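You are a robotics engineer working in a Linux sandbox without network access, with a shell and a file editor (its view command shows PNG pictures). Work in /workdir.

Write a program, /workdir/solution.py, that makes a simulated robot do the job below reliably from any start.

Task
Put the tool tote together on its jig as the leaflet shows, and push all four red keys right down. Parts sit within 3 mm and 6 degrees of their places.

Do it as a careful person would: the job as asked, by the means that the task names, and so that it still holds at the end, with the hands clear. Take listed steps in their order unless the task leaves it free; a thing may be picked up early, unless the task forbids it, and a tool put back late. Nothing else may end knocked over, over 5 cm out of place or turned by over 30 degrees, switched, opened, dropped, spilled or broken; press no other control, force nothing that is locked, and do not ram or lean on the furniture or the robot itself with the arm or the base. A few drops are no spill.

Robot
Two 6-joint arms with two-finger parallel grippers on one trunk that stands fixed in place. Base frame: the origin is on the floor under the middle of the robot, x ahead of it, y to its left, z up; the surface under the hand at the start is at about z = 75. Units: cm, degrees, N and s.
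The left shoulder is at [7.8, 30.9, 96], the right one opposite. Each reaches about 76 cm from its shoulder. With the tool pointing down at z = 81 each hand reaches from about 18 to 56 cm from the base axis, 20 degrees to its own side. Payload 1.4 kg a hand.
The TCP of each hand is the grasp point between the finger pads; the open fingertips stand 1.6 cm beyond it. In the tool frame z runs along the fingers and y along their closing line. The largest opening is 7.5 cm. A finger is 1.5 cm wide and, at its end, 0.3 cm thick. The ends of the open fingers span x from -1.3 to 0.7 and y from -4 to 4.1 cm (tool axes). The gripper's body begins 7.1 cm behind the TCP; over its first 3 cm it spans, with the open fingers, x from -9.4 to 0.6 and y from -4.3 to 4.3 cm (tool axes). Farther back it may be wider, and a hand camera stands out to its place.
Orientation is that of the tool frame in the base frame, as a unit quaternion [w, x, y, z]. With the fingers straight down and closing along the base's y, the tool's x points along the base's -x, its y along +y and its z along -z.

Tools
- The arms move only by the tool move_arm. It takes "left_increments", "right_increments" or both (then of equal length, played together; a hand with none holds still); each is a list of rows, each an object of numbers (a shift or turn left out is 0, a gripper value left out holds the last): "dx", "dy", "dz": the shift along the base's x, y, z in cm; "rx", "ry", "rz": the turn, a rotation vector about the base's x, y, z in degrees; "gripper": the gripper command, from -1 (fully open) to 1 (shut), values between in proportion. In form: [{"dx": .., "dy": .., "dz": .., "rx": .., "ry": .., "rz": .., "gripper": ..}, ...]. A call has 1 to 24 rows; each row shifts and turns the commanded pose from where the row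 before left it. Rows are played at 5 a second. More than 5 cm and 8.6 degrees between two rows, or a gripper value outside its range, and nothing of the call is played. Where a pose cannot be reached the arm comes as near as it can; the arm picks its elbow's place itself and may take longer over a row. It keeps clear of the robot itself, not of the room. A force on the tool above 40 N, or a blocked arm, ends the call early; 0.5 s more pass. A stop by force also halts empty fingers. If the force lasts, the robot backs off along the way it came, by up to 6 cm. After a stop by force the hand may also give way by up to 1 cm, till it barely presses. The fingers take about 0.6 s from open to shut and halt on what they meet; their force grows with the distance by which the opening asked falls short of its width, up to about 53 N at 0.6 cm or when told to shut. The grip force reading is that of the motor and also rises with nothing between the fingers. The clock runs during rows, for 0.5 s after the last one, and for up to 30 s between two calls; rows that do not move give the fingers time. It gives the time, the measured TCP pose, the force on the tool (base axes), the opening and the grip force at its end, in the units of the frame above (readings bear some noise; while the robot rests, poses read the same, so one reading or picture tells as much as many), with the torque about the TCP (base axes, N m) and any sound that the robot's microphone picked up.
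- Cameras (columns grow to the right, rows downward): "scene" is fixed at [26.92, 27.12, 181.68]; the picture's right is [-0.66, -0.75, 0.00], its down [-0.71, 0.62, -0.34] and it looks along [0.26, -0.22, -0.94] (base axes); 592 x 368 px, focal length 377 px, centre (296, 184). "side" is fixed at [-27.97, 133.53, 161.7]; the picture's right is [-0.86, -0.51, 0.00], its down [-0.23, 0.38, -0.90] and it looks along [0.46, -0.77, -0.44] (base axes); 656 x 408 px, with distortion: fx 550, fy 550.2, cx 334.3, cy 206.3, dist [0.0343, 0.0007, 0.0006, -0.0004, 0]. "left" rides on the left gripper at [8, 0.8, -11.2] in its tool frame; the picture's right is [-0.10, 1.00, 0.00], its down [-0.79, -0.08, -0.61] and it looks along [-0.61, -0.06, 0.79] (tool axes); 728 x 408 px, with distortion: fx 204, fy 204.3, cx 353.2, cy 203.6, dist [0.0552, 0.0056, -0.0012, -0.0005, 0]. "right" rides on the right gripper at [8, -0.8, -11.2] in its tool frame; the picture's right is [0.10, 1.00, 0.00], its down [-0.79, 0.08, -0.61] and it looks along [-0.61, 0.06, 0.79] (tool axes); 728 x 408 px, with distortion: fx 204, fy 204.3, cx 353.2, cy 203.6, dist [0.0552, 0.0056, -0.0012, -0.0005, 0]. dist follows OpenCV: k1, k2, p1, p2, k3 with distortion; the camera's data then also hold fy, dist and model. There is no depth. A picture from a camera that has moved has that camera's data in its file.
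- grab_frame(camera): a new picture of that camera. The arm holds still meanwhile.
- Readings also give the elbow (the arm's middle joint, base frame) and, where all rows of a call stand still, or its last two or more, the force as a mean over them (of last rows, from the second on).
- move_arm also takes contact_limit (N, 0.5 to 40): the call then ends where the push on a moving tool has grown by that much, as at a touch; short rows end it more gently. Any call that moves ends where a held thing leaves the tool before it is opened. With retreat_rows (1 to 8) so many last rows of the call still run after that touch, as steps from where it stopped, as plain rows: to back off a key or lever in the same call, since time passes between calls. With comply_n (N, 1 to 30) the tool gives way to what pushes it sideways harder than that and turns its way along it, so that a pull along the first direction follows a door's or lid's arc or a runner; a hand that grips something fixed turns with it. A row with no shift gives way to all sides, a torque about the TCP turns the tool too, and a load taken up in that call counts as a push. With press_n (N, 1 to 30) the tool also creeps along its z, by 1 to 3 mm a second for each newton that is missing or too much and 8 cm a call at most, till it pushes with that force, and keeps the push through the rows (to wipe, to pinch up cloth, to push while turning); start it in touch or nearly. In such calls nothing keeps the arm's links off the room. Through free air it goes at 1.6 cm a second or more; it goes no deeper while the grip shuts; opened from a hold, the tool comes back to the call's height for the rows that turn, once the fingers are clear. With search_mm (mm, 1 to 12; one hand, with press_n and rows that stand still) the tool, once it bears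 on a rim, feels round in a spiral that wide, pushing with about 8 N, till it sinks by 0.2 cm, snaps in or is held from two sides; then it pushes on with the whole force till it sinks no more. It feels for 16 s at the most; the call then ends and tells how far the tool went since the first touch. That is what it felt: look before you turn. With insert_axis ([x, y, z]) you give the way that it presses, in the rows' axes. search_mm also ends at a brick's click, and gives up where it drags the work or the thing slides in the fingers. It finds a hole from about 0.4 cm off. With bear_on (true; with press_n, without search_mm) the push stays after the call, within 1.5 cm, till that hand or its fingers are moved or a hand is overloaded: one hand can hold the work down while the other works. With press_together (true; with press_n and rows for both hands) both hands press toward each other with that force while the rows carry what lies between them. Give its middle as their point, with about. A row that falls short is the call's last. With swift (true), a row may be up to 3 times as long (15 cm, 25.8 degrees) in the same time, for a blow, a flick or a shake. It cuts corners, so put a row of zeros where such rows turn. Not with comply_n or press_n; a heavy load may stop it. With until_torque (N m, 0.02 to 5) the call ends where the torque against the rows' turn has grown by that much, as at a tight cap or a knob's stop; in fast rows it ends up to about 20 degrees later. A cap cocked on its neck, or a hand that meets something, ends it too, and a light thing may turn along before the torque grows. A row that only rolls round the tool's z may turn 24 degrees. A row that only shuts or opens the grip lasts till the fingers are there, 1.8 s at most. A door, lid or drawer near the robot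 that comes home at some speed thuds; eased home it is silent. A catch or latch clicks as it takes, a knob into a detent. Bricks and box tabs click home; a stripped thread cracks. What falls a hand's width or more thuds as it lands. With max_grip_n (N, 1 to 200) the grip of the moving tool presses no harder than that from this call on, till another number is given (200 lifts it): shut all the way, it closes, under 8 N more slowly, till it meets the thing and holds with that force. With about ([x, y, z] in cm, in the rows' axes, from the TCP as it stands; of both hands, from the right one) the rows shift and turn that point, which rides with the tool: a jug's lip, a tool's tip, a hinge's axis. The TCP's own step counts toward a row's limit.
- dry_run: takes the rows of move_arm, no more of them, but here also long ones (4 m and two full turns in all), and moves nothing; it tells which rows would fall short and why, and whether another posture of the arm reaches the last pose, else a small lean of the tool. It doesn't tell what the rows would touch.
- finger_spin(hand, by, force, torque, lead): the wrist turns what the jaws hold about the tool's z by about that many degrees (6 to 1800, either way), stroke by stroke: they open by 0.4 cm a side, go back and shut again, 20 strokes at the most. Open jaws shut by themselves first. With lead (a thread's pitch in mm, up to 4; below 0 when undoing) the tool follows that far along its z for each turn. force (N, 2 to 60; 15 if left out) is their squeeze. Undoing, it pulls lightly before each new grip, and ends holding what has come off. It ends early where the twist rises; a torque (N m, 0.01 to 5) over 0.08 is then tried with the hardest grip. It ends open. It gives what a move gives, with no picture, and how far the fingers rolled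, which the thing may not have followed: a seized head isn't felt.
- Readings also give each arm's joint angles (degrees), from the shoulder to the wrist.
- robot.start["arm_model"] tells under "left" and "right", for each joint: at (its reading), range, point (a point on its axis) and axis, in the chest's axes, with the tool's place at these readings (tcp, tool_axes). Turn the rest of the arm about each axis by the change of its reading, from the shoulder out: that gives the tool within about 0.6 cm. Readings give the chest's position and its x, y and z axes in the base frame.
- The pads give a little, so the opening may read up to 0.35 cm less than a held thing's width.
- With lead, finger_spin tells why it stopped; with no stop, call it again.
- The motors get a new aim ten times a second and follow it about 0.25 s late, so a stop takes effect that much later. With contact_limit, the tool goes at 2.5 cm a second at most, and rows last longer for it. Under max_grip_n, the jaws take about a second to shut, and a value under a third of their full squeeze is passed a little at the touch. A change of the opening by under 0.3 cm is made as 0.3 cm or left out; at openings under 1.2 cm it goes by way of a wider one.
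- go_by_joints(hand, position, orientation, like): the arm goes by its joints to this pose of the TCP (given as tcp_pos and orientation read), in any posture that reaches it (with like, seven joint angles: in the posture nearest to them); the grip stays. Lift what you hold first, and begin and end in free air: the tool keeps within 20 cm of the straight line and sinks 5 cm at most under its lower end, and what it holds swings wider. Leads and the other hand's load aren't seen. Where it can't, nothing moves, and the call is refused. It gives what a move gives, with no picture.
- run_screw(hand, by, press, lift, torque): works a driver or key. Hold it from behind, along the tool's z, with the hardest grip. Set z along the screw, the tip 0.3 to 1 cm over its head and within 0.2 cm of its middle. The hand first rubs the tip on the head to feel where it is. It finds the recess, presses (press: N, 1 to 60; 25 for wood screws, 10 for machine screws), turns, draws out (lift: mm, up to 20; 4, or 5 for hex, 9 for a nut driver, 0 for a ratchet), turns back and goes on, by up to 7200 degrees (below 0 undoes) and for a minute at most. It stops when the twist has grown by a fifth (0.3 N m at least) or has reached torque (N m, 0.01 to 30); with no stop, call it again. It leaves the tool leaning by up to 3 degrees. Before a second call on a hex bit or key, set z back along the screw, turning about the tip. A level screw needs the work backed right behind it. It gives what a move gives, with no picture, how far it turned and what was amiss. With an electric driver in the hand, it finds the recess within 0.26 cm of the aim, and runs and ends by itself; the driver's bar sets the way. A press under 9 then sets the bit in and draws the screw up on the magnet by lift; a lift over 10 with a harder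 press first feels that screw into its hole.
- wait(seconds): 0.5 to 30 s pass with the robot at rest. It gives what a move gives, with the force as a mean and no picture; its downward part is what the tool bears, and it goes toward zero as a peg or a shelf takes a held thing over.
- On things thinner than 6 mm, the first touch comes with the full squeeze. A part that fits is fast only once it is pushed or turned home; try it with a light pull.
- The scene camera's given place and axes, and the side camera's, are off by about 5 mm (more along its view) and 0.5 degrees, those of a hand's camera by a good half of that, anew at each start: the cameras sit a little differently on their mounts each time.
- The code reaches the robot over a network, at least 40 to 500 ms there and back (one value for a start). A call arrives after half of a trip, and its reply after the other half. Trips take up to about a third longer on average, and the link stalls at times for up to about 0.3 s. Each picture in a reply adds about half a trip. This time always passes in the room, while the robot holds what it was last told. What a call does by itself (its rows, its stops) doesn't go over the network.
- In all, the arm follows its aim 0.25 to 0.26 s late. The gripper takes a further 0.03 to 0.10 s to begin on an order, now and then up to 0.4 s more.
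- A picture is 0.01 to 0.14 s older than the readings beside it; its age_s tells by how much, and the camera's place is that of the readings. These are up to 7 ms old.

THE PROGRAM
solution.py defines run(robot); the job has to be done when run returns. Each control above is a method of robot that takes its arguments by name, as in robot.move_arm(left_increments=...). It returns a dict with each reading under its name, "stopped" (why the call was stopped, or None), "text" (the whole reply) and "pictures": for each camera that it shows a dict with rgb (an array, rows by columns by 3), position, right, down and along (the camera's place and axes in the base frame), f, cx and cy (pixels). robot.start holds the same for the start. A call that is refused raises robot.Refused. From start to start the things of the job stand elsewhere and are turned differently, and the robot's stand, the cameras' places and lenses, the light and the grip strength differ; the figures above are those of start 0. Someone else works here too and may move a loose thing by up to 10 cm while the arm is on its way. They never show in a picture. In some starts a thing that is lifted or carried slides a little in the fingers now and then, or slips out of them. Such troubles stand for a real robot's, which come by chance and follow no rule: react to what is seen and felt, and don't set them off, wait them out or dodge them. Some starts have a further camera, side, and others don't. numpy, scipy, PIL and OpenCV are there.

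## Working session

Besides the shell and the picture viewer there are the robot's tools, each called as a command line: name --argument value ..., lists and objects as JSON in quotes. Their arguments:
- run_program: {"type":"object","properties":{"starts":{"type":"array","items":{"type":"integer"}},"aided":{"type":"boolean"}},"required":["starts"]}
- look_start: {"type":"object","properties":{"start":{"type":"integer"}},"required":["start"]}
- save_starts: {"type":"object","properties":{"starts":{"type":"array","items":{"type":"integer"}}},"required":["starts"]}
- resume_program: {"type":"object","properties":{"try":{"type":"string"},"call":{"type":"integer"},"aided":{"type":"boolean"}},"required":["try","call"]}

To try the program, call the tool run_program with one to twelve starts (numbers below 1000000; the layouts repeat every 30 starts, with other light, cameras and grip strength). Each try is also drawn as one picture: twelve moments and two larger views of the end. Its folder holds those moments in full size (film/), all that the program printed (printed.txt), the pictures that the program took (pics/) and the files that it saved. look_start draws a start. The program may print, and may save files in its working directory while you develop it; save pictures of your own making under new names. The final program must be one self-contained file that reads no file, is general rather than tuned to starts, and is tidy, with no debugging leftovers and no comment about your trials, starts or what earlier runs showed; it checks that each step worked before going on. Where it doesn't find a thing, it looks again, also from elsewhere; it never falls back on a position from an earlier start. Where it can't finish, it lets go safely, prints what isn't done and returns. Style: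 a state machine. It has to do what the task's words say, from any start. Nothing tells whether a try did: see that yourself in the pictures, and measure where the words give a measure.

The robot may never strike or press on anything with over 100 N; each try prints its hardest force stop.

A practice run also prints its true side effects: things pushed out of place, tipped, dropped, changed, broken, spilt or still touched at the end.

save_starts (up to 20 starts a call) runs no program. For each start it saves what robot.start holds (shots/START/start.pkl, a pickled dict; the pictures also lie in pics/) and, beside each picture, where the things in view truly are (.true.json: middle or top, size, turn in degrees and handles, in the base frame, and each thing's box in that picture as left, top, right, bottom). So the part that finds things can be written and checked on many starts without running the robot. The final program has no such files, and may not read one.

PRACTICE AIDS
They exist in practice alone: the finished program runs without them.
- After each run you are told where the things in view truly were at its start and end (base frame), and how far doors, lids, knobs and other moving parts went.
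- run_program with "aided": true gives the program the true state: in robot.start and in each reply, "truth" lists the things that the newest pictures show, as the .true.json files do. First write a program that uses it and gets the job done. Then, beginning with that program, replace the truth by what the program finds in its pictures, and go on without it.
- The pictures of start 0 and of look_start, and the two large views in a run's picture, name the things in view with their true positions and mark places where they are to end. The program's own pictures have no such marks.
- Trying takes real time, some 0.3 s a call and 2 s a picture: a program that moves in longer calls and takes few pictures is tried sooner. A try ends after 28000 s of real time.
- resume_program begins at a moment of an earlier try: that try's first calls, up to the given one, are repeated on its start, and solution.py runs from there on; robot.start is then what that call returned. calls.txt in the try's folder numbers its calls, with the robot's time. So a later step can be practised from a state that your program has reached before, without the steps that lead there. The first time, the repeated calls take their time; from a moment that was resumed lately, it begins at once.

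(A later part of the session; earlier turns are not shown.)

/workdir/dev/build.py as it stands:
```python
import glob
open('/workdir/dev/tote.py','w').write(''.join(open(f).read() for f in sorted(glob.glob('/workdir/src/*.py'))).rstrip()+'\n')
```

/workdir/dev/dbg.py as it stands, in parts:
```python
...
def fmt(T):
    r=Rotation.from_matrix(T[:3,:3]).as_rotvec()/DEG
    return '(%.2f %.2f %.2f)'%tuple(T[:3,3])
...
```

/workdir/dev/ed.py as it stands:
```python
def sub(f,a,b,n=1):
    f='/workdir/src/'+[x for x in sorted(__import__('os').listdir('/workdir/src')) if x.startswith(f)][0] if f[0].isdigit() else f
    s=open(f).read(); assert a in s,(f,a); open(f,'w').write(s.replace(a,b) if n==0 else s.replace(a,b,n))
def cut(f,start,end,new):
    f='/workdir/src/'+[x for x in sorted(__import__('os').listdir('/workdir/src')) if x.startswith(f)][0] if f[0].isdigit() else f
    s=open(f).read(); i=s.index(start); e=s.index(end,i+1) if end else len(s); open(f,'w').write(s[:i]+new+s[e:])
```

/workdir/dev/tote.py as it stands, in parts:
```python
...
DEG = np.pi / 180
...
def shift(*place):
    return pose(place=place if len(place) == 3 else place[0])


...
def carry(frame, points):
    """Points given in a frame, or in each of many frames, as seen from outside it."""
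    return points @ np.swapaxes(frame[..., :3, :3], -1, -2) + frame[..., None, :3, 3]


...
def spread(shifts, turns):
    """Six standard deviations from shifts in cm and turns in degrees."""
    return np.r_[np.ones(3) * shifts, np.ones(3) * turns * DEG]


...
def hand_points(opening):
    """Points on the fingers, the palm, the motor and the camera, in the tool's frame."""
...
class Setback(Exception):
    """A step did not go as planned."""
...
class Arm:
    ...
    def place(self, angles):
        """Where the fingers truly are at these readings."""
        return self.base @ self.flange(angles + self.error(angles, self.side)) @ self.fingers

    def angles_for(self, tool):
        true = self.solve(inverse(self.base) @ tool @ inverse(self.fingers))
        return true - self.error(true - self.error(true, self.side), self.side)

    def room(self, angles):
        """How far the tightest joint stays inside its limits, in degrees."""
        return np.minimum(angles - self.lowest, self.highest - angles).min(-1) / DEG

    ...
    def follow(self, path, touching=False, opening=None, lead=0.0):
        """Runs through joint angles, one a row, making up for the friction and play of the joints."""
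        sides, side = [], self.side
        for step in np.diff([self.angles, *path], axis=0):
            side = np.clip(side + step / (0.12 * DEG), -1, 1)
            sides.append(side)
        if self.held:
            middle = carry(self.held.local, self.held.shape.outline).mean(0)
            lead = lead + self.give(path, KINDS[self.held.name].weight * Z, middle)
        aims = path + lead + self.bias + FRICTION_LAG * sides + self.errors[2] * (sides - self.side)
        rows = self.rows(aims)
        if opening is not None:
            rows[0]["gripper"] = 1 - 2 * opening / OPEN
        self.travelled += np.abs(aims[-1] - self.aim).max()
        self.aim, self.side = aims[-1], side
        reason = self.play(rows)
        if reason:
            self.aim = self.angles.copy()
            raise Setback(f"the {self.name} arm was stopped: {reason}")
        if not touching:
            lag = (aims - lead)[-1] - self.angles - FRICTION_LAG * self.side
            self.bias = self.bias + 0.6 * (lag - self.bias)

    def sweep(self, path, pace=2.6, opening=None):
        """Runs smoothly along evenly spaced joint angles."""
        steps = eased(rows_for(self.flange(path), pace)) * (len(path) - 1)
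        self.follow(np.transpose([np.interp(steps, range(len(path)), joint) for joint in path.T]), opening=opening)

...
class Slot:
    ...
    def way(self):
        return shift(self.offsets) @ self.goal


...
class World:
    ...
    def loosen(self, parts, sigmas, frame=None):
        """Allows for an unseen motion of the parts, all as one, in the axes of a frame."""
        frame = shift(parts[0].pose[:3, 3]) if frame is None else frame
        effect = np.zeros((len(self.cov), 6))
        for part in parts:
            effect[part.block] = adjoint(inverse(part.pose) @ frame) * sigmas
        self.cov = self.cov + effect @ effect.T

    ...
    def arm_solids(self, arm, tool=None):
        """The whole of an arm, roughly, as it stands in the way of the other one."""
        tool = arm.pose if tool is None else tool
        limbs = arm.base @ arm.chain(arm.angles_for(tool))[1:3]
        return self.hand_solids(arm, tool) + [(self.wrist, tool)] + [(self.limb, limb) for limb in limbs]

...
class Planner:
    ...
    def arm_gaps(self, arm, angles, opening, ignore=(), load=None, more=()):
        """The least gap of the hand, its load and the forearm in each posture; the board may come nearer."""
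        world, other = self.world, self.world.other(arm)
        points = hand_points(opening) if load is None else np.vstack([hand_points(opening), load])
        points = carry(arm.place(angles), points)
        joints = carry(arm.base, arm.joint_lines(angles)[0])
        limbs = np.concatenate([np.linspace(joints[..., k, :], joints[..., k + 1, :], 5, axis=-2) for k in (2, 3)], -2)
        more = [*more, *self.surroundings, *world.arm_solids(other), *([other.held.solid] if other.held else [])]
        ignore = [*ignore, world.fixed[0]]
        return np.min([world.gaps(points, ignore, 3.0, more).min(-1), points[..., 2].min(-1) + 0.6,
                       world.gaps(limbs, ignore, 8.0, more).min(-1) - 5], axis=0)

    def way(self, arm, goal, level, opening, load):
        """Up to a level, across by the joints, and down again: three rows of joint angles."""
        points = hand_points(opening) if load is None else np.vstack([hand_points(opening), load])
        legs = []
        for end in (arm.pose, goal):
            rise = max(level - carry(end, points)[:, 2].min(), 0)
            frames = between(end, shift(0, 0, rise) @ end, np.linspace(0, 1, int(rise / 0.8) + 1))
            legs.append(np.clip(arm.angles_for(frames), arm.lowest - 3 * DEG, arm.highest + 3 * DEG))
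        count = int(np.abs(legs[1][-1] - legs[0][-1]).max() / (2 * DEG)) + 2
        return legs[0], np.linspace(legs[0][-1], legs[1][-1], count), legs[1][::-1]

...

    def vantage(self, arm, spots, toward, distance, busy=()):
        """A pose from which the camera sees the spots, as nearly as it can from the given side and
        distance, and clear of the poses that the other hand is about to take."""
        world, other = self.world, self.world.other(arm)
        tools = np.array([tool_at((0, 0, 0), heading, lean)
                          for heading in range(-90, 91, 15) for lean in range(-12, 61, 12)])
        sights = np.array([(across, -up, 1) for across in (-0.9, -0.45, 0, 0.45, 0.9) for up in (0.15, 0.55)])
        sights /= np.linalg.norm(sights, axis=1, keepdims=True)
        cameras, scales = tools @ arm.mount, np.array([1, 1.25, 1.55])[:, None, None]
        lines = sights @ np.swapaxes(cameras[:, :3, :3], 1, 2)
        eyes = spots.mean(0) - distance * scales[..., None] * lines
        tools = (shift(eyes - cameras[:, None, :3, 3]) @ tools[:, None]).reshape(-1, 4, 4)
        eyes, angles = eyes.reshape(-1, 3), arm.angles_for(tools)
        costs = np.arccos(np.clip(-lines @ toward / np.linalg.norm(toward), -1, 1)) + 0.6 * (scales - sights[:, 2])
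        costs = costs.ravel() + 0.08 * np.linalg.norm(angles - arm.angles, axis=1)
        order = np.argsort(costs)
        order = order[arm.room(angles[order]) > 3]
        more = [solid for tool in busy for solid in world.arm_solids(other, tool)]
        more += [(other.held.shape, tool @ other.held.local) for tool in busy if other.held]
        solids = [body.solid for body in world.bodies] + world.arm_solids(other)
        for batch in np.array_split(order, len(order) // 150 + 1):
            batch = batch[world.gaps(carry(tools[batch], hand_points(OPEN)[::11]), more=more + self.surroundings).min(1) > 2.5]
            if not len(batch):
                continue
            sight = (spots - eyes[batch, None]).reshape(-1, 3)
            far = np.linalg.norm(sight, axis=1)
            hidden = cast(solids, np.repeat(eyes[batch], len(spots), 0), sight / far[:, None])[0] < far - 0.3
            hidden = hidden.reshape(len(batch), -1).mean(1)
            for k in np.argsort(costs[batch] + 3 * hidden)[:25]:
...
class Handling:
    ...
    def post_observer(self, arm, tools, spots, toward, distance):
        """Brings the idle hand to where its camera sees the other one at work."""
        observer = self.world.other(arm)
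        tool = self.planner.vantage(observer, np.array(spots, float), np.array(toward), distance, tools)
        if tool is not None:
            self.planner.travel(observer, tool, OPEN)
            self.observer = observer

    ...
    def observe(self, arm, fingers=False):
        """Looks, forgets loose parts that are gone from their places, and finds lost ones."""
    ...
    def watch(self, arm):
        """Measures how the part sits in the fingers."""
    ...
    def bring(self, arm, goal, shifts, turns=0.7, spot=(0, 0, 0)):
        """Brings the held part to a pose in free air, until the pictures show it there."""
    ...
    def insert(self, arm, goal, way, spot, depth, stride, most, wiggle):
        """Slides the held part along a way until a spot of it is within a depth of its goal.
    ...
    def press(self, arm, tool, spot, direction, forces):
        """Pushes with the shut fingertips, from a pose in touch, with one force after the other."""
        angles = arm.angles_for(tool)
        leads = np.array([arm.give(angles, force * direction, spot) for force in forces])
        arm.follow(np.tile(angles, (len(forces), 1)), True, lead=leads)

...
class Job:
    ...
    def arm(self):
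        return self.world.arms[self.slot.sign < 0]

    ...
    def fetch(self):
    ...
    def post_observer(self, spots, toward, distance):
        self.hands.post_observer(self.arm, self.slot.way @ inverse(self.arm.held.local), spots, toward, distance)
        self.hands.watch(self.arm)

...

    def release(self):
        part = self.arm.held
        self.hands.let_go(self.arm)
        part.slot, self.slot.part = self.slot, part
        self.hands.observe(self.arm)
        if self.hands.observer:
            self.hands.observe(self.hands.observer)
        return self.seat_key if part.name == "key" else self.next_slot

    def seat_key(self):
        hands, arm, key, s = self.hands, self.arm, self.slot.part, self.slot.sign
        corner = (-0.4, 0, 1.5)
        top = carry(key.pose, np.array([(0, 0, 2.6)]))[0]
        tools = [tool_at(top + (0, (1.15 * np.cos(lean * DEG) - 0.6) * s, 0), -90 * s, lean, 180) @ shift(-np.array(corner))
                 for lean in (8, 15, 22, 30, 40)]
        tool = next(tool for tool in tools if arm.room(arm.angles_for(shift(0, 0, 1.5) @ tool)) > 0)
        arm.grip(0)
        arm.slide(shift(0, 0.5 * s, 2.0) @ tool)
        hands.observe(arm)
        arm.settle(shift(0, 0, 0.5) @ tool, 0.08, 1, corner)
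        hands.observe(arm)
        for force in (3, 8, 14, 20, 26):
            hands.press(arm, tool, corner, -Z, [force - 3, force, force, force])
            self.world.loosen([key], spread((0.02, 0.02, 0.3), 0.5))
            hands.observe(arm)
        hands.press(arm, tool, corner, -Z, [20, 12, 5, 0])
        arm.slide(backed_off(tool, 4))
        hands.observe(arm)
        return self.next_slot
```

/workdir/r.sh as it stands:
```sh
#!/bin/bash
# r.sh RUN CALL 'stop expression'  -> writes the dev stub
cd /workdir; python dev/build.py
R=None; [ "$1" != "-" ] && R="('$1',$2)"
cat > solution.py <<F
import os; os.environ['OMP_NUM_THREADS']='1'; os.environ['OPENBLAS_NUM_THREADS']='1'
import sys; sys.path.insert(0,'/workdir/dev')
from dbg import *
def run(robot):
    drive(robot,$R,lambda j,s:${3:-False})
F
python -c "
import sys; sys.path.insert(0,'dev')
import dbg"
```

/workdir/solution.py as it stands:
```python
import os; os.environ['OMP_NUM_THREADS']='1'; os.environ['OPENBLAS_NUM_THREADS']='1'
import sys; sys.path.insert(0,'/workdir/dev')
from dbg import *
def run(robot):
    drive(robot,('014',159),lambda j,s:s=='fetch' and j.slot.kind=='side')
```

```bash
cd /workdir && cat > l.sh <<'E'
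#!/bin/bash
# l.sh RUN [from-pattern] [lines]
grep -v "\] look " /workdir/runs/$1*/log.txt | awk -v pat="${2:-.}" '$0~pat{p=1} p' | cut -c1-200 | head -${3:-100}
E
chmod +x l.sh; ./l.sh 016 . 60
```

```text
[159] == fit_key left key of the bottom t=0
[160]  watch key at (-0.01 0.35 4.14 | 0.5 -0.0 0.3) inhand (-0.12 0.02 -0.01 | -0.0 -0.5 0.1) true(0.0 12.5 7.7 y-90 t1) est-true(0.03 -0.07 0.05)
[161]  slide l  to (0.06 13.26 8.98) miss (0.15 -0.11 0.05 | -0.0 -0.0 -0.0) F [-8. -0.  2.]
[162]  slide l  to (0.06 13.26 8.98) miss (-0.06 0.06 -0.12 | 0.0 0.2 0.3) F [-1.  2.  1.]
[163]  watch key at (0.05 0.11 3.29 | -0.0 -0.1 -0.2) inhand (-0.13 0.02 -0.01 | -0.0 -0.5 0.0) true(0.1 12.3 6.8 y-90 t1) est-true(-0.00 -0.11 0.10)
[164]  stroke f [-0. -0. -0.]  to (0.00 0.00 2.59 |  at (0.00 -0.03 2.72 | -0.0 0.0 -0.1) F [-0. -0.  0.]
[165]  stroke f [-0. -0. -0.]  to (0.00 0.00 2.02 |  at (-0.04 -0.04 1.91 | -0.0 0.3 0.1) F [1. 0. 1.]
[166]  stroke f [-0. -0. -0.]  to (0.00 0.00 1.65 |  at (-0.06 -0.03 1.67 | -0.0 0.3 0.0) F [0. 0. 1.]
[167]  watch key at (-0.04 -0.03 1.63 | -0.1 0.2 -0.0) inhand (-0.14 0.02 -0.01 | -0.0 -0.4 -0.0) true(0.0 12.1 5.2 y-90 t0) est-true(0.01 -0.06 0.04)
[168]  stroke f [-0. -0. -0.]  to (0.00 0.00 0.93 |  at (-0.03 -0.03 0.99 | -0.1 0.3 0.1) F [-1. -0.  1.]
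[169]  stroke f [-0. -0. -0.]  to (0.00 0.00 0.29 |  at (-0.02 -0.02 0.19 | 0.1 0.0 -0.1) F [-0.  1.  0.]
[170]  stroke f [-0. -0. -0.]  to (0.00 0.00 -0.05 | at (-0.02 -0.04 0.03 | 0.1 -0.2 -0.1) F [ 1.  0. -0.]
[171]  watch key at (-0.03 0.02 0.03 | 0.0 -0.1 -0.1) inhand (-0.15 0.02 -0.01 | -0.0 -0.4 0.0) true(0.0 12.1 3.6 y-90 t1) est-true(0.01 -0.02 0.05)
[171] == release left key of the bottom t=267
[172]  grip l 3.2699999999999996 -> 3.26
[173]  slide l  to (0.04 14.40 9.63) miss (0.05 0.01 0.15 | -0.3 -0.1 0.0) F [ 3. -2. -2.]
[174] == seat_key left key of the bottom t=271 (0.01 -0.00 0.04 | 0.3 -0.1 -0.3) true(0.0 12.1 3.6 y-90 t0) est-true(0.01 -0.00 0.04)
[175]  grip l 0 -> 0.0
[176]  slide l  to (0.00 12.94 9.78) miss (-0.09 0.06 -0.10 | 0.2 -0.0 -0.4) F [-10.   4.  -0.]
[178]  slide l  to (0.00 12.44 8.28) miss (-0.07 0.00 -0.02 | 0.3 0.1 -0.1) F [0. 0. 2.]
[180]  press [0, 3, 3, 3] miss (0.05 -0.08 0.11 | -0.3 -0.0 -0.2) F [-8.  3.  3.] true(0.0 12.1 3.6 y-90 t0) est-true(0.00 -0.02 0.05)
[182]  press [5, 8, 8, 8] miss (0.09 -0.14 0.17 | -0.7 -0.3 0.2) F [1. 0. 8.] true(0.0 12.1 3.6 y-90 t0) est-true(0.00 -0.02 0.05)
[184]  press [11, 14, 14, 14] miss (0.13 -0.08 0.24 | -0.4 -0.1 0.2) F [ 1. -1. 14.] true(0.0 12.2 3.6 y-90 t0) est-true(0.00 -0.12 0.05)
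[186]  press [17, 20, 20, 20] miss (0.08 -0.07 0.19 | -0.3 0.0 0.0) F [-1.  1. 18.] true(0.0 12.2 3.6 y-90 t0) est-true(-0.00 -0.12 0.05)
[188]  press [23, 26, 26, 26] miss (0.21 -0.14 0.40 | -0.5 -0.2 0.1) F [ 0. -1. 25.] true(0.0 12.2 3.6 y-90 t0) est-true(-0.00 -0.12 0.05)
[190]  press [20, 12, 5, 0] miss (-0.31 0.30 -0.81 | 0.8 0.4 0.1) F [-7.  4.  1.] true(0.0 12.1 3.6 y-90 t0) est-true(-0.00 -0.02 0.05)
[191]  slide l  to (0.00 12.67 11.78) miss (0.02 -0.03 0.30 | -0.1 -0.4 0.2) F [-8.  2. -2.]
[192] == next_slot left key of the bottom t=290 (-0.00 -0.03 0.05 | 0.4 -0.1 -0.4) true(0.0 12.1 3.6 y-90 t0) est-true(-0.00 -0.03 0.05)
[192] == fetch right key of the bottom t=290
[192] Traceback (most recent call last):
  File "/workdir/dev/dbg.py", line 113, in drive
    state=job.step(state) if hasattr(job,'step') else state()
                                                      ~~~~~^^
  File "/workdir/dev/tote.py", line 1607, in fetch
    self.hands.inspect(self.grasp.arm, part)
    ~~~~~~~~~~~~~~~~~~^^^^^^^^^^^^^^^^^^^^^^
  File "/workdir/dev/tote.py", line 1416, in inspect
    self.go(arm, tool, OPEN)
    ~~~~~~~^^^^^^^^^^^^^^^^^
  File "/workdir/dev/tote.py", line 1376, in go
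    self.planner.travel(arm, goal, opening)
    ~~~~~~~~~~~~~~~~~~~^^^^^^^^^^^^^^^^^^^^
  File "/workdir/dev/dbg.py", line 73, in g
    r=f(s,*a,**k); after(s,r,*a,**k); return r
  File "/workdir/dev/tote.py", line 1234, in travel
    raise Setback(f"no clear way for the {arm.name} arm")
tote.Setback: no clear way for the left arm
```

```bash
cd /workdir && cat > dev/ck.py <<'E'
import sys,glob; sys.path.insert(0,'/workdir/dev')
from dbg import *
def ck(run,n=None):
    f=sorted(glob.glob(f'/workdir/runs/{run}*/C/*.pkl')); f=f[-1] if n is None else [x for x in f if int(x[-8:-4])==n][0]
    job,name,n,B=pickle.load(open(f,'rb')); return job
def why(pl,arm,goal,opening=None):
    load=carry(arm.held.local,arm.held.shape.outline) if arm.held else None; widest=max(arm.opening,opening or 0)
    for level in (-9,3,6,9,12,15,18,21,25):
        legs=pl.way(arm,goal,level,widest,load)
        print(level,'up',pl.arm_gaps(arm,legs[0],arm.opening,load=load).round(1)[:12],'across %.1f'%pl.arm_gaps(arm,legs[1],widest,load=load).min(),'down',pl.arm_gaps(arm,legs[2],opening or arm.opening,load=load).round(1)[-12:])
E
cat > dev/d3.py <<'E'
from ck import *
j=ck('016',192); L,R=j.world.arms
def tr(arm,goal,o=None): print(arm.name,fmt(goal),arm.angles/DEG,arm.angles_for(goal)/DEG); why(j.planner,arm,goal,o); raise SystemExit
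j.planner.travel=tr
j.slot=j.slots[4]; j.fetch()
E
cd dev; OMP_NUM_THREADS=1 python d3.py
```

```text
left (-0.60 38.49 10.31) [ -21.01   52.48   41.6    83.05    8.63 -109.77] [  5.95  50.74  44.03  83.53   0.83 -37.83]
-9 up [0.7] across 0.6 down [3.]
3 up [0.7] across 0.6 down [3.]
6 up [0.7] across 0.6 down [3.]
9 up [0.7] across 0.6 down [3.]
12 up [0.7 0.7 0.6 0.6] across 0.5 down [3. 3. 3. 3. 3.]
15 up [0.7 0.7 0.7 0.6 0.6 0.6 0.6 0.6] across 0.7 down [3. 3. 3. 3. 3. 3. 3. 3.]
18 up [0.7 0.7 0.7 0.6 0.6 0.6 0.6 0.6 0.9 1.7 2.4 0.2] across 0.1 down [3. 3. 3. 3. 3. 3. 3. 3. 3. 3. 3. 3.]
21 up [0.7 0.7 0.7 0.6 0.6 0.6 0.6 0.6 0.7 1.5 2.4 1.6] across 0.5 down [3. 3. 3. 3. 3. 3. 3. 3. 3. 3. 3. 3.]
25 up [0.7 0.7 0.7 0.6 0.6 0.6 0.6 0.6 0.7 1.5 2.4 1.7] across 3.0 down [3. 3. 3. 3. 3. 3. 3. 3. 3. 3. 3. 3.]
```

```bash
cd /workdir && python - <<'E'
import sys; sys.path.insert(0,'dev')
from ed import *
cut('60','    def way(self, arm','    def vantage(self','''    def ladder(self, arm, foot, opening, load):
        """Postures that rise from a pose for as long as they stay clear, aslant if they must, and their gaps."""
        ladders = []
        for slant in 0.3 * np.array([0 * Z, -X, Y, -Y, X]):
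            rungs = arm.angles_for(shift(np.outer(np.arange(0, 26, 0.8), Z + slant)) @ foot)
            rungs = np.clip(rungs, arm.lowest - 3 * DEG, arm.highest + 3 * DEG)
            gaps = self.arm_gaps(arm, rungs, opening, load=load)
            clear = np.minimum.accumulate(gaps) > min(gaps[0] - 0.2, 0.8)
            ladders.append((rungs[clear], gaps[clear]))
            if clear.all():
                break
        return max(ladders, key=lambda ladder: len(ladder[0]))

    def travel(self, arm, goal, opening=None):
        """Takes the hand to a pose by the lowest way that is clear: up, across by the joints, and down."""
        if arm.room(arm.angles_for(goal)) < -3:
            raise Setback(f"the {arm.name} arm cannot reach that far")
        load = carry(arm.held.local, arm.held.shape.outline) if arm.held else np.zeros((0, 3))
        widest = max(arm.opening, opening or 0)
        ladders = [self.ladder(arm, arm.pose, arm.opening, load), self.ladder(arm, goal, opening or arm.opening, load)]
        levels = [carry(arm.place(rungs), np.vstack([hand_points(widest), load]))[..., 2].min(1) for rungs, _ in ladders]
        for level in (-9, 3, 6, 9, 12, 15, 18, 21, 25, 30):
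            (up, up_gaps), (down, down_gaps) = [[column[:np.sum(heights < level) + 1] for column in ladder]
                                                for ladder, heights in zip(ladders, levels)]
            across = np.linspace(up[-1], down[-1], int(np.abs(up[-1] - down[-1]).max() / (2 * DEG)) + 2)
            gaps = self.arm_gaps(arm, across, widest, load=load)
            if gaps.min() > 1.8:
                break
        else:
            raise Setback(f"no clear way for the {arm.name} arm")
        for leg, gaps, width in ((up, up_gaps, None), (across, gaps, opening), (down[::-1], down_gaps, None)):
            if len(leg) > 1:
                arm.sweep(leg, 2.6 if gaps.min() > 1.5 else 1.3, width)

''')
sub('80','''    def release(self):''','''    def fit_side(self):
        hands, arm, slot = self.hands, self.arm, self.slot
        s, middle = np.sign(slot.nominal[0, 3]), (0, 0, 0)
        self.post_observer([(5 * s, y, z) for y in (-10, 9.9) for z in (12.5, 15)], (-1, 0.5, 1), 24)
        hands.bring(arm, shift(-0.15 * s, 0, 8.7) @ slot.goal, (0.1, 0.08, 0.2), 0.5, middle)
        for bias, depth in ((0.15, 7.3), (0.15, 5.9), (0, 3), (0, 0.05)):
            entered = hands.insert(arm, shift(-bias * s, 0, 0) @ slot.goal, -Z, middle, depth, 0.6, 3, (0.1 * X, 0.15 * Y))
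            hands.watch(arm)
        return self.release

    def fit_divider(self):
        hands, arm, slot = self.hands, self.arm, self.slot
        y, middle = slot.nominal[1, 3], (0, 0, 0)
        self.post_observer([(x, y, z) for x in (-4.6, 4.6) for z in (9, 11)], (-1, -0.3, 1), 18)
        hands.bring(arm, shift(0, 0, 5.4) @ slot.goal, (0.08, 0.05, 0.15), 0.5, middle)
        for depth in (4.2, 0.05):
            entered = hands.insert(arm, slot.goal, -Z, middle, depth, 0.6, 3, (0.1 * X, 0.2 * Y))
            hands.watch(arm)
        return self.release

    def release(self):''')
sub('80','''        for force in (3, 8, 14, 20, 26):
            hands.press(arm, tool, corner, -Z, [force - 3, force, force, force])
            self.world.loosen([key], spread((0.02, 0.02, 0.3), 0.5))
            hands.observe(arm)
        hands.press(arm, tool, corner, -Z, [20, 12, 5, 0])
''','''        hands.press(arm, tool, corner, -Z, [0, 2, 5, 9, 12, 12, 12, 8, 4, 0])
        self.world.loosen([key], spread((0.02, 0.02, 0.3), 0.5))
''')
E
./r.sh 016 192 "s=='fetch' and j.slot.kind=='handle'"
```

```text
(no output)
```

resume_program --try "016_start0" --call 192 --aided true

```text
start 0: the program ran to its end; ended at 344 s after 26 calls; force stops 0; side effects: none; picture: runs/017_start0/film.png
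truly, at the start (base frame, cm): tote end middle [56.5, -29.2, 83.4], turned -90.0 degrees; tote handle middle [50.5, 38.5, 76.9], turned -172.0 degrees; tote end middle [56.5, 15.2, 83.4], turned 90.0 degrees; tenon key middle [46.9, 28.2, 76.8], turned -107.0 degrees; tote side middle [51.5, -37.0, 78.6], turned 0.0 degrees; tenon key middle [45.8, 20.2, 76.8], turned 57.0 degrees; tote side middle [51.5, -43.0, 78.6], turned 180.0 degrees; tenon key middle [47.5, 14.7, 76.8], turned -30.0 degrees; tote divider middle [56.5, 22.0, 78.5], turned 0.0 degrees; tenon key middle [39.6, 7.3, 76.8], turned 135.0 degrees; tote divider middle [56.5, 27.5, 78.5], turned 0.0 degrees; tote bottom middle [51.5, -7.0, 78.7], turned -90.0 degrees; tool tote jig board middle [49.0, -7.0, 77.2], turned -90.0 degrees
truly, at the end (base frame, cm): tote end middle [51.4, -17.7, 83.4], turned -90.0 degrees; tote handle middle [50.5, 38.5, 76.9], turned -172.0 degrees; tote end middle [51.5, 3.7, 83.4], turned 90.0 degrees; tenon key middle [38.6, -10.0, 76.8], turned -177.0 degrees; tote side middle [51.5, -37.0, 78.6], turned 0.0 degrees; tenon key middle [45.8, 20.2, 76.8], turned 56.0 degrees; tote side middle [51.5, -43.0, 78.6], turned 180.0 degrees; tenon key middle [51.5, 5.1, 79.7], turned -90.0 degrees; tote divider middle [56.5, 22.0, 78.5], turned 0.0 degrees; tenon key middle [39.6, 7.3, 76.8], turned 134.0 degrees; tote divider middle [56.5, 27.5, 78.5], turned 0.0 degrees; tool tote jig board middle [49.0, -7.0, 77.2], turned -90.0 degrees; tote bottom middle [51.5, -7.0, 78.7], turned -90.0 degrees
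Traceback (most recent call last):
  File "/workdir/dev/dbg.py", line 113, in drive
    state=job.step(state) if hasattr(job,'step') else state()
                                                      ~~~~~^^
  File "/workdir/dev/tote.py", line 1606, in fetch
    self.grasp, self.place = max(plans, key=lambda plan: plan[0].merit + 0.3 * (plan[0].part is self.inspected))
                             ~~~^^^^^^^^^^^^^^^^^^^^^^^^^^^^^^^^^^^^^^^^^^^^^^^^^^^^^^^^^^^^^^^^^^^^^^^^^^^^^^^^
ValueError: max() iterable argument is empty
```

```bash
cd /workdir && ./l.sh 017 . 150 | grep -v "slide . *to"
```

```text
[192] == fetch right key of the bottom t=0
[195]  travel l (-0.60 38.49 10.31) miss (1.87 0.16 0.02 | 0.4 -3.4 -0.3) room 12
[196]  find key (-4.58 35.21 0.68) [ 0.  1. -0.] yaw -105 true(-4.6 35.2 0.7 y-106 t90) est-true(0.02 0.01 -0.02)
[196] == fetch right key of the bottom t=304
[198]  travel l (-4.19 36.62 4.28) miss (0.17 -0.08 -0.13 | 0.2 -0.2 -0.4) room 35
[199]  confirm key (-4.58 35.23 0.69) true(-4.6 35.2 0.7 y-106 t90) est-true(0.02 0.03 -0.01)
[201]  confirm key (-4.58 35.24 0.67) true(-4.6 35.2 0.7 y-106 t90) est-true(0.02 0.04 -0.03)
[205]  grip l 0 -> 2.11
[207]  watch key at (-4.32 47.36 -0.76 | 15.7 119.4 119.3) inhand (-0.10 -0.00 0.13 | 0.1 -0.1 -0.1) true(-4.4 35.2 3.0 y10 t90) est-true(-0.01 0.00 -0.14)
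[207] == relay right key of the bottom t=317
[212]  travel l (-14.27 -3.46 3.43) miss (-0.16 -0.01 -0.22 | 0.0 0.4 -0.3) room 11
[213]  watch key at (-12.87 9.11 -1.22 | 77.8 -54.2 -53.8) inhand (-0.17 -0.01 0.10 | 0.0 -0.1 -0.2) true(-12.9 -3.0 2.5 y62 t90) est-true(-0.04 -0.04 -0.10)
[215]  watch key at (-12.83 8.96 -2.13 | 77.4 -54.6 -54.4) inhand (-0.19 -0.01 0.09 | -0.0 -0.2 -0.3) true(-12.8 -3.2 1.5 y80 t90) est-true(-0.09 0.01 -0.02)
[216]  slide l T to (-14.19 -3.44 1.84) miss (-0.05 0.13 -0.08 | 0.1 0.0 -0.0) F [ 2. -2. -0.]
[217]  grip l 2.91 -> 2.89
[218] == fetch right key of the bottom t=344
[218] Traceback (most recent call last):
  File "/workdir/dev/dbg.py", line 113, in drive
    state=job.step(state) if hasattr(job,'step') else state()
                                                      ~~~~~^^
  File "/workdir/dev/tote.py", line 1606, in fetch
    self.grasp, self.place = max(plans, key=lambda plan: plan[0].merit + 0.3 * (plan[0].part is self.inspected))
                             ~~~^^^^^^^^^^^^^^^^^^^^^^^^^^^^^^^^^^^^^^^^^^^^^^^^^^^^^^^^^^^^^^^^^^^^^^^^^^^^^^^^
ValueError: max() iterable argument is empty
```

```bash
cd /workdir && python - <<'E'
import sys; sys.path.insert(0,'dev')
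from ed import *
sub('60','''        world, other = self.world, self.world.other(arm)
        points = hand_points(opening) if load''','''        world = self.world
        points = hand_points(opening) if load''')
sub('60','''        more = [*more, *self.surroundings, *world.arm_solids(other), *([other.held.solid] if other.held else [])]
        ignore = [*ignore, world.fixed[0]]
''','''        more, ignore = [*more, *self.surroundings], [*ignore, world.fixed[0]]
''')
sub('60','''    def ladder(self''','''    def in_the_way(self, arm, tools=()):
        """The solids of the other arm and its load, where it is and at further poses."""
        other = self.world.other(arm)
        return [solid for tool in (other.pose, *tools) for solid in self.world.arm_solids(other, tool)
                + ([(other.held.shape, tool @ other.held.local)] if other.held else [])]

    def ladder(self''')
sub('60','gaps = self.arm_gaps(arm, rungs, opening, load=load)','gaps = self.arm_gaps(arm, rungs, opening, load=load, more=self.in_the_way(arm))')
sub('60','gaps = self.arm_gaps(arm, across, widest, load=load)','gaps = self.arm_gaps(arm, across, widest, load=load, more=self.in_the_way(arm))')
sub('60','''        more = [solid for tool in busy for solid in world.arm_solids(other, tool)]
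        more += [(other.held.shape, tool @ other.held.local) for tool in busy if other.held]
        solids = [body.solid for body in world.bodies] + world.arm_solids(other)
''','''        more = self.in_the_way(arm, busy) if len(busy) else []
        solids = [body.solid for body in world.bodies] + (world.arm_solids(other) if len(busy) else [])
''')
sub('60','arm.lowest - 3 * DEG, arm.highest + 3 * DEG','np.minimum(arm.lowest, rungs[0]), np.maximum(arm.highest, rungs[0])')
sub('40','self.bias = self.bias + 0.6 * (lag - self.bias)','self.bias = self.bias + 0.6 * np.clip(lag - self.bias, -DEG, DEG)')
E
./r.sh 017 218 "s=='fetch' and j.slot.kind=='handle'"
```

```text
(no output)
```

resume_program --try "017_start0" --call 218 --aided true

```text
start 0: the program ran to its end; ended at 792 s after 277 calls; force stops 0; side effects: none; picture: runs/018_start0/film.png
truly, at the start (base frame, cm): tote end middle [56.5, -29.2, 83.4], turned -90.0 degrees; tote handle middle [50.5, 38.5, 76.9], turned -172.0 degrees; tote end middle [56.5, 15.2, 83.4], turned 90.0 degrees; tenon key middle [46.9, 28.2, 76.8], turned -107.0 degrees; tote side middle [51.5, -37.0, 78.6], turned 0.0 degrees; tenon key middle [45.8, 20.2, 76.8], turned 57.0 degrees; tote side middle [51.5, -43.0, 78.6], turned 180.0 degrees; tenon key middle [47.5, 14.7, 76.8], turned -30.0 degrees; tote divider middle [56.5, 22.0, 78.5], turned 0.0 degrees; tenon key middle [39.6, 7.3, 76.8], turned 135.0 degrees; tote divider middle [56.5, 27.5, 78.5], turned 0.0 degrees; tote bottom middle [51.5, -7.0, 78.7], turned -90.0 degrees; tool tote jig board middle [49.0, -7.0, 77.2], turned -90.0 degrees
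truly, at the end (base frame, cm): tote end middle [51.4, -17.7, 83.4], turned -91.0 degrees; tote handle middle [50.5, 38.5, 76.9], turned -172.0 degrees; tote end middle [51.4, 3.8, 83.4], turned 89.0 degrees; tenon key middle [51.4, -19.2, 79.7], turned 89.0 degrees; tote side middle [46.4, -6.9, 82.4], turned 90.0 degrees; tenon key middle [45.8, 20.2, 76.8], turned 56.0 degrees; tote side middle [56.4, -7.0, 82.4], turned -90.0 degrees; tenon key middle [51.4, 5.2, 79.7], turned -91.0 degrees; tote divider middle [51.4, -10.5, 82.3], turned -1.0 degrees; tenon key middle [39.6, 7.3, 76.8], turned 134.0 degrees; tote divider middle [51.3, -3.4, 82.3], turned -1.0 degrees; tote bottom middle [51.4, -7.0, 78.7], turned -90.0 degrees; tool tote jig board middle [49.0, -7.0, 77.2], turned -90.0 degrees; tool tote leaflet middle [80.9, 15.7, 88.3], turned -96.0 degrees
```

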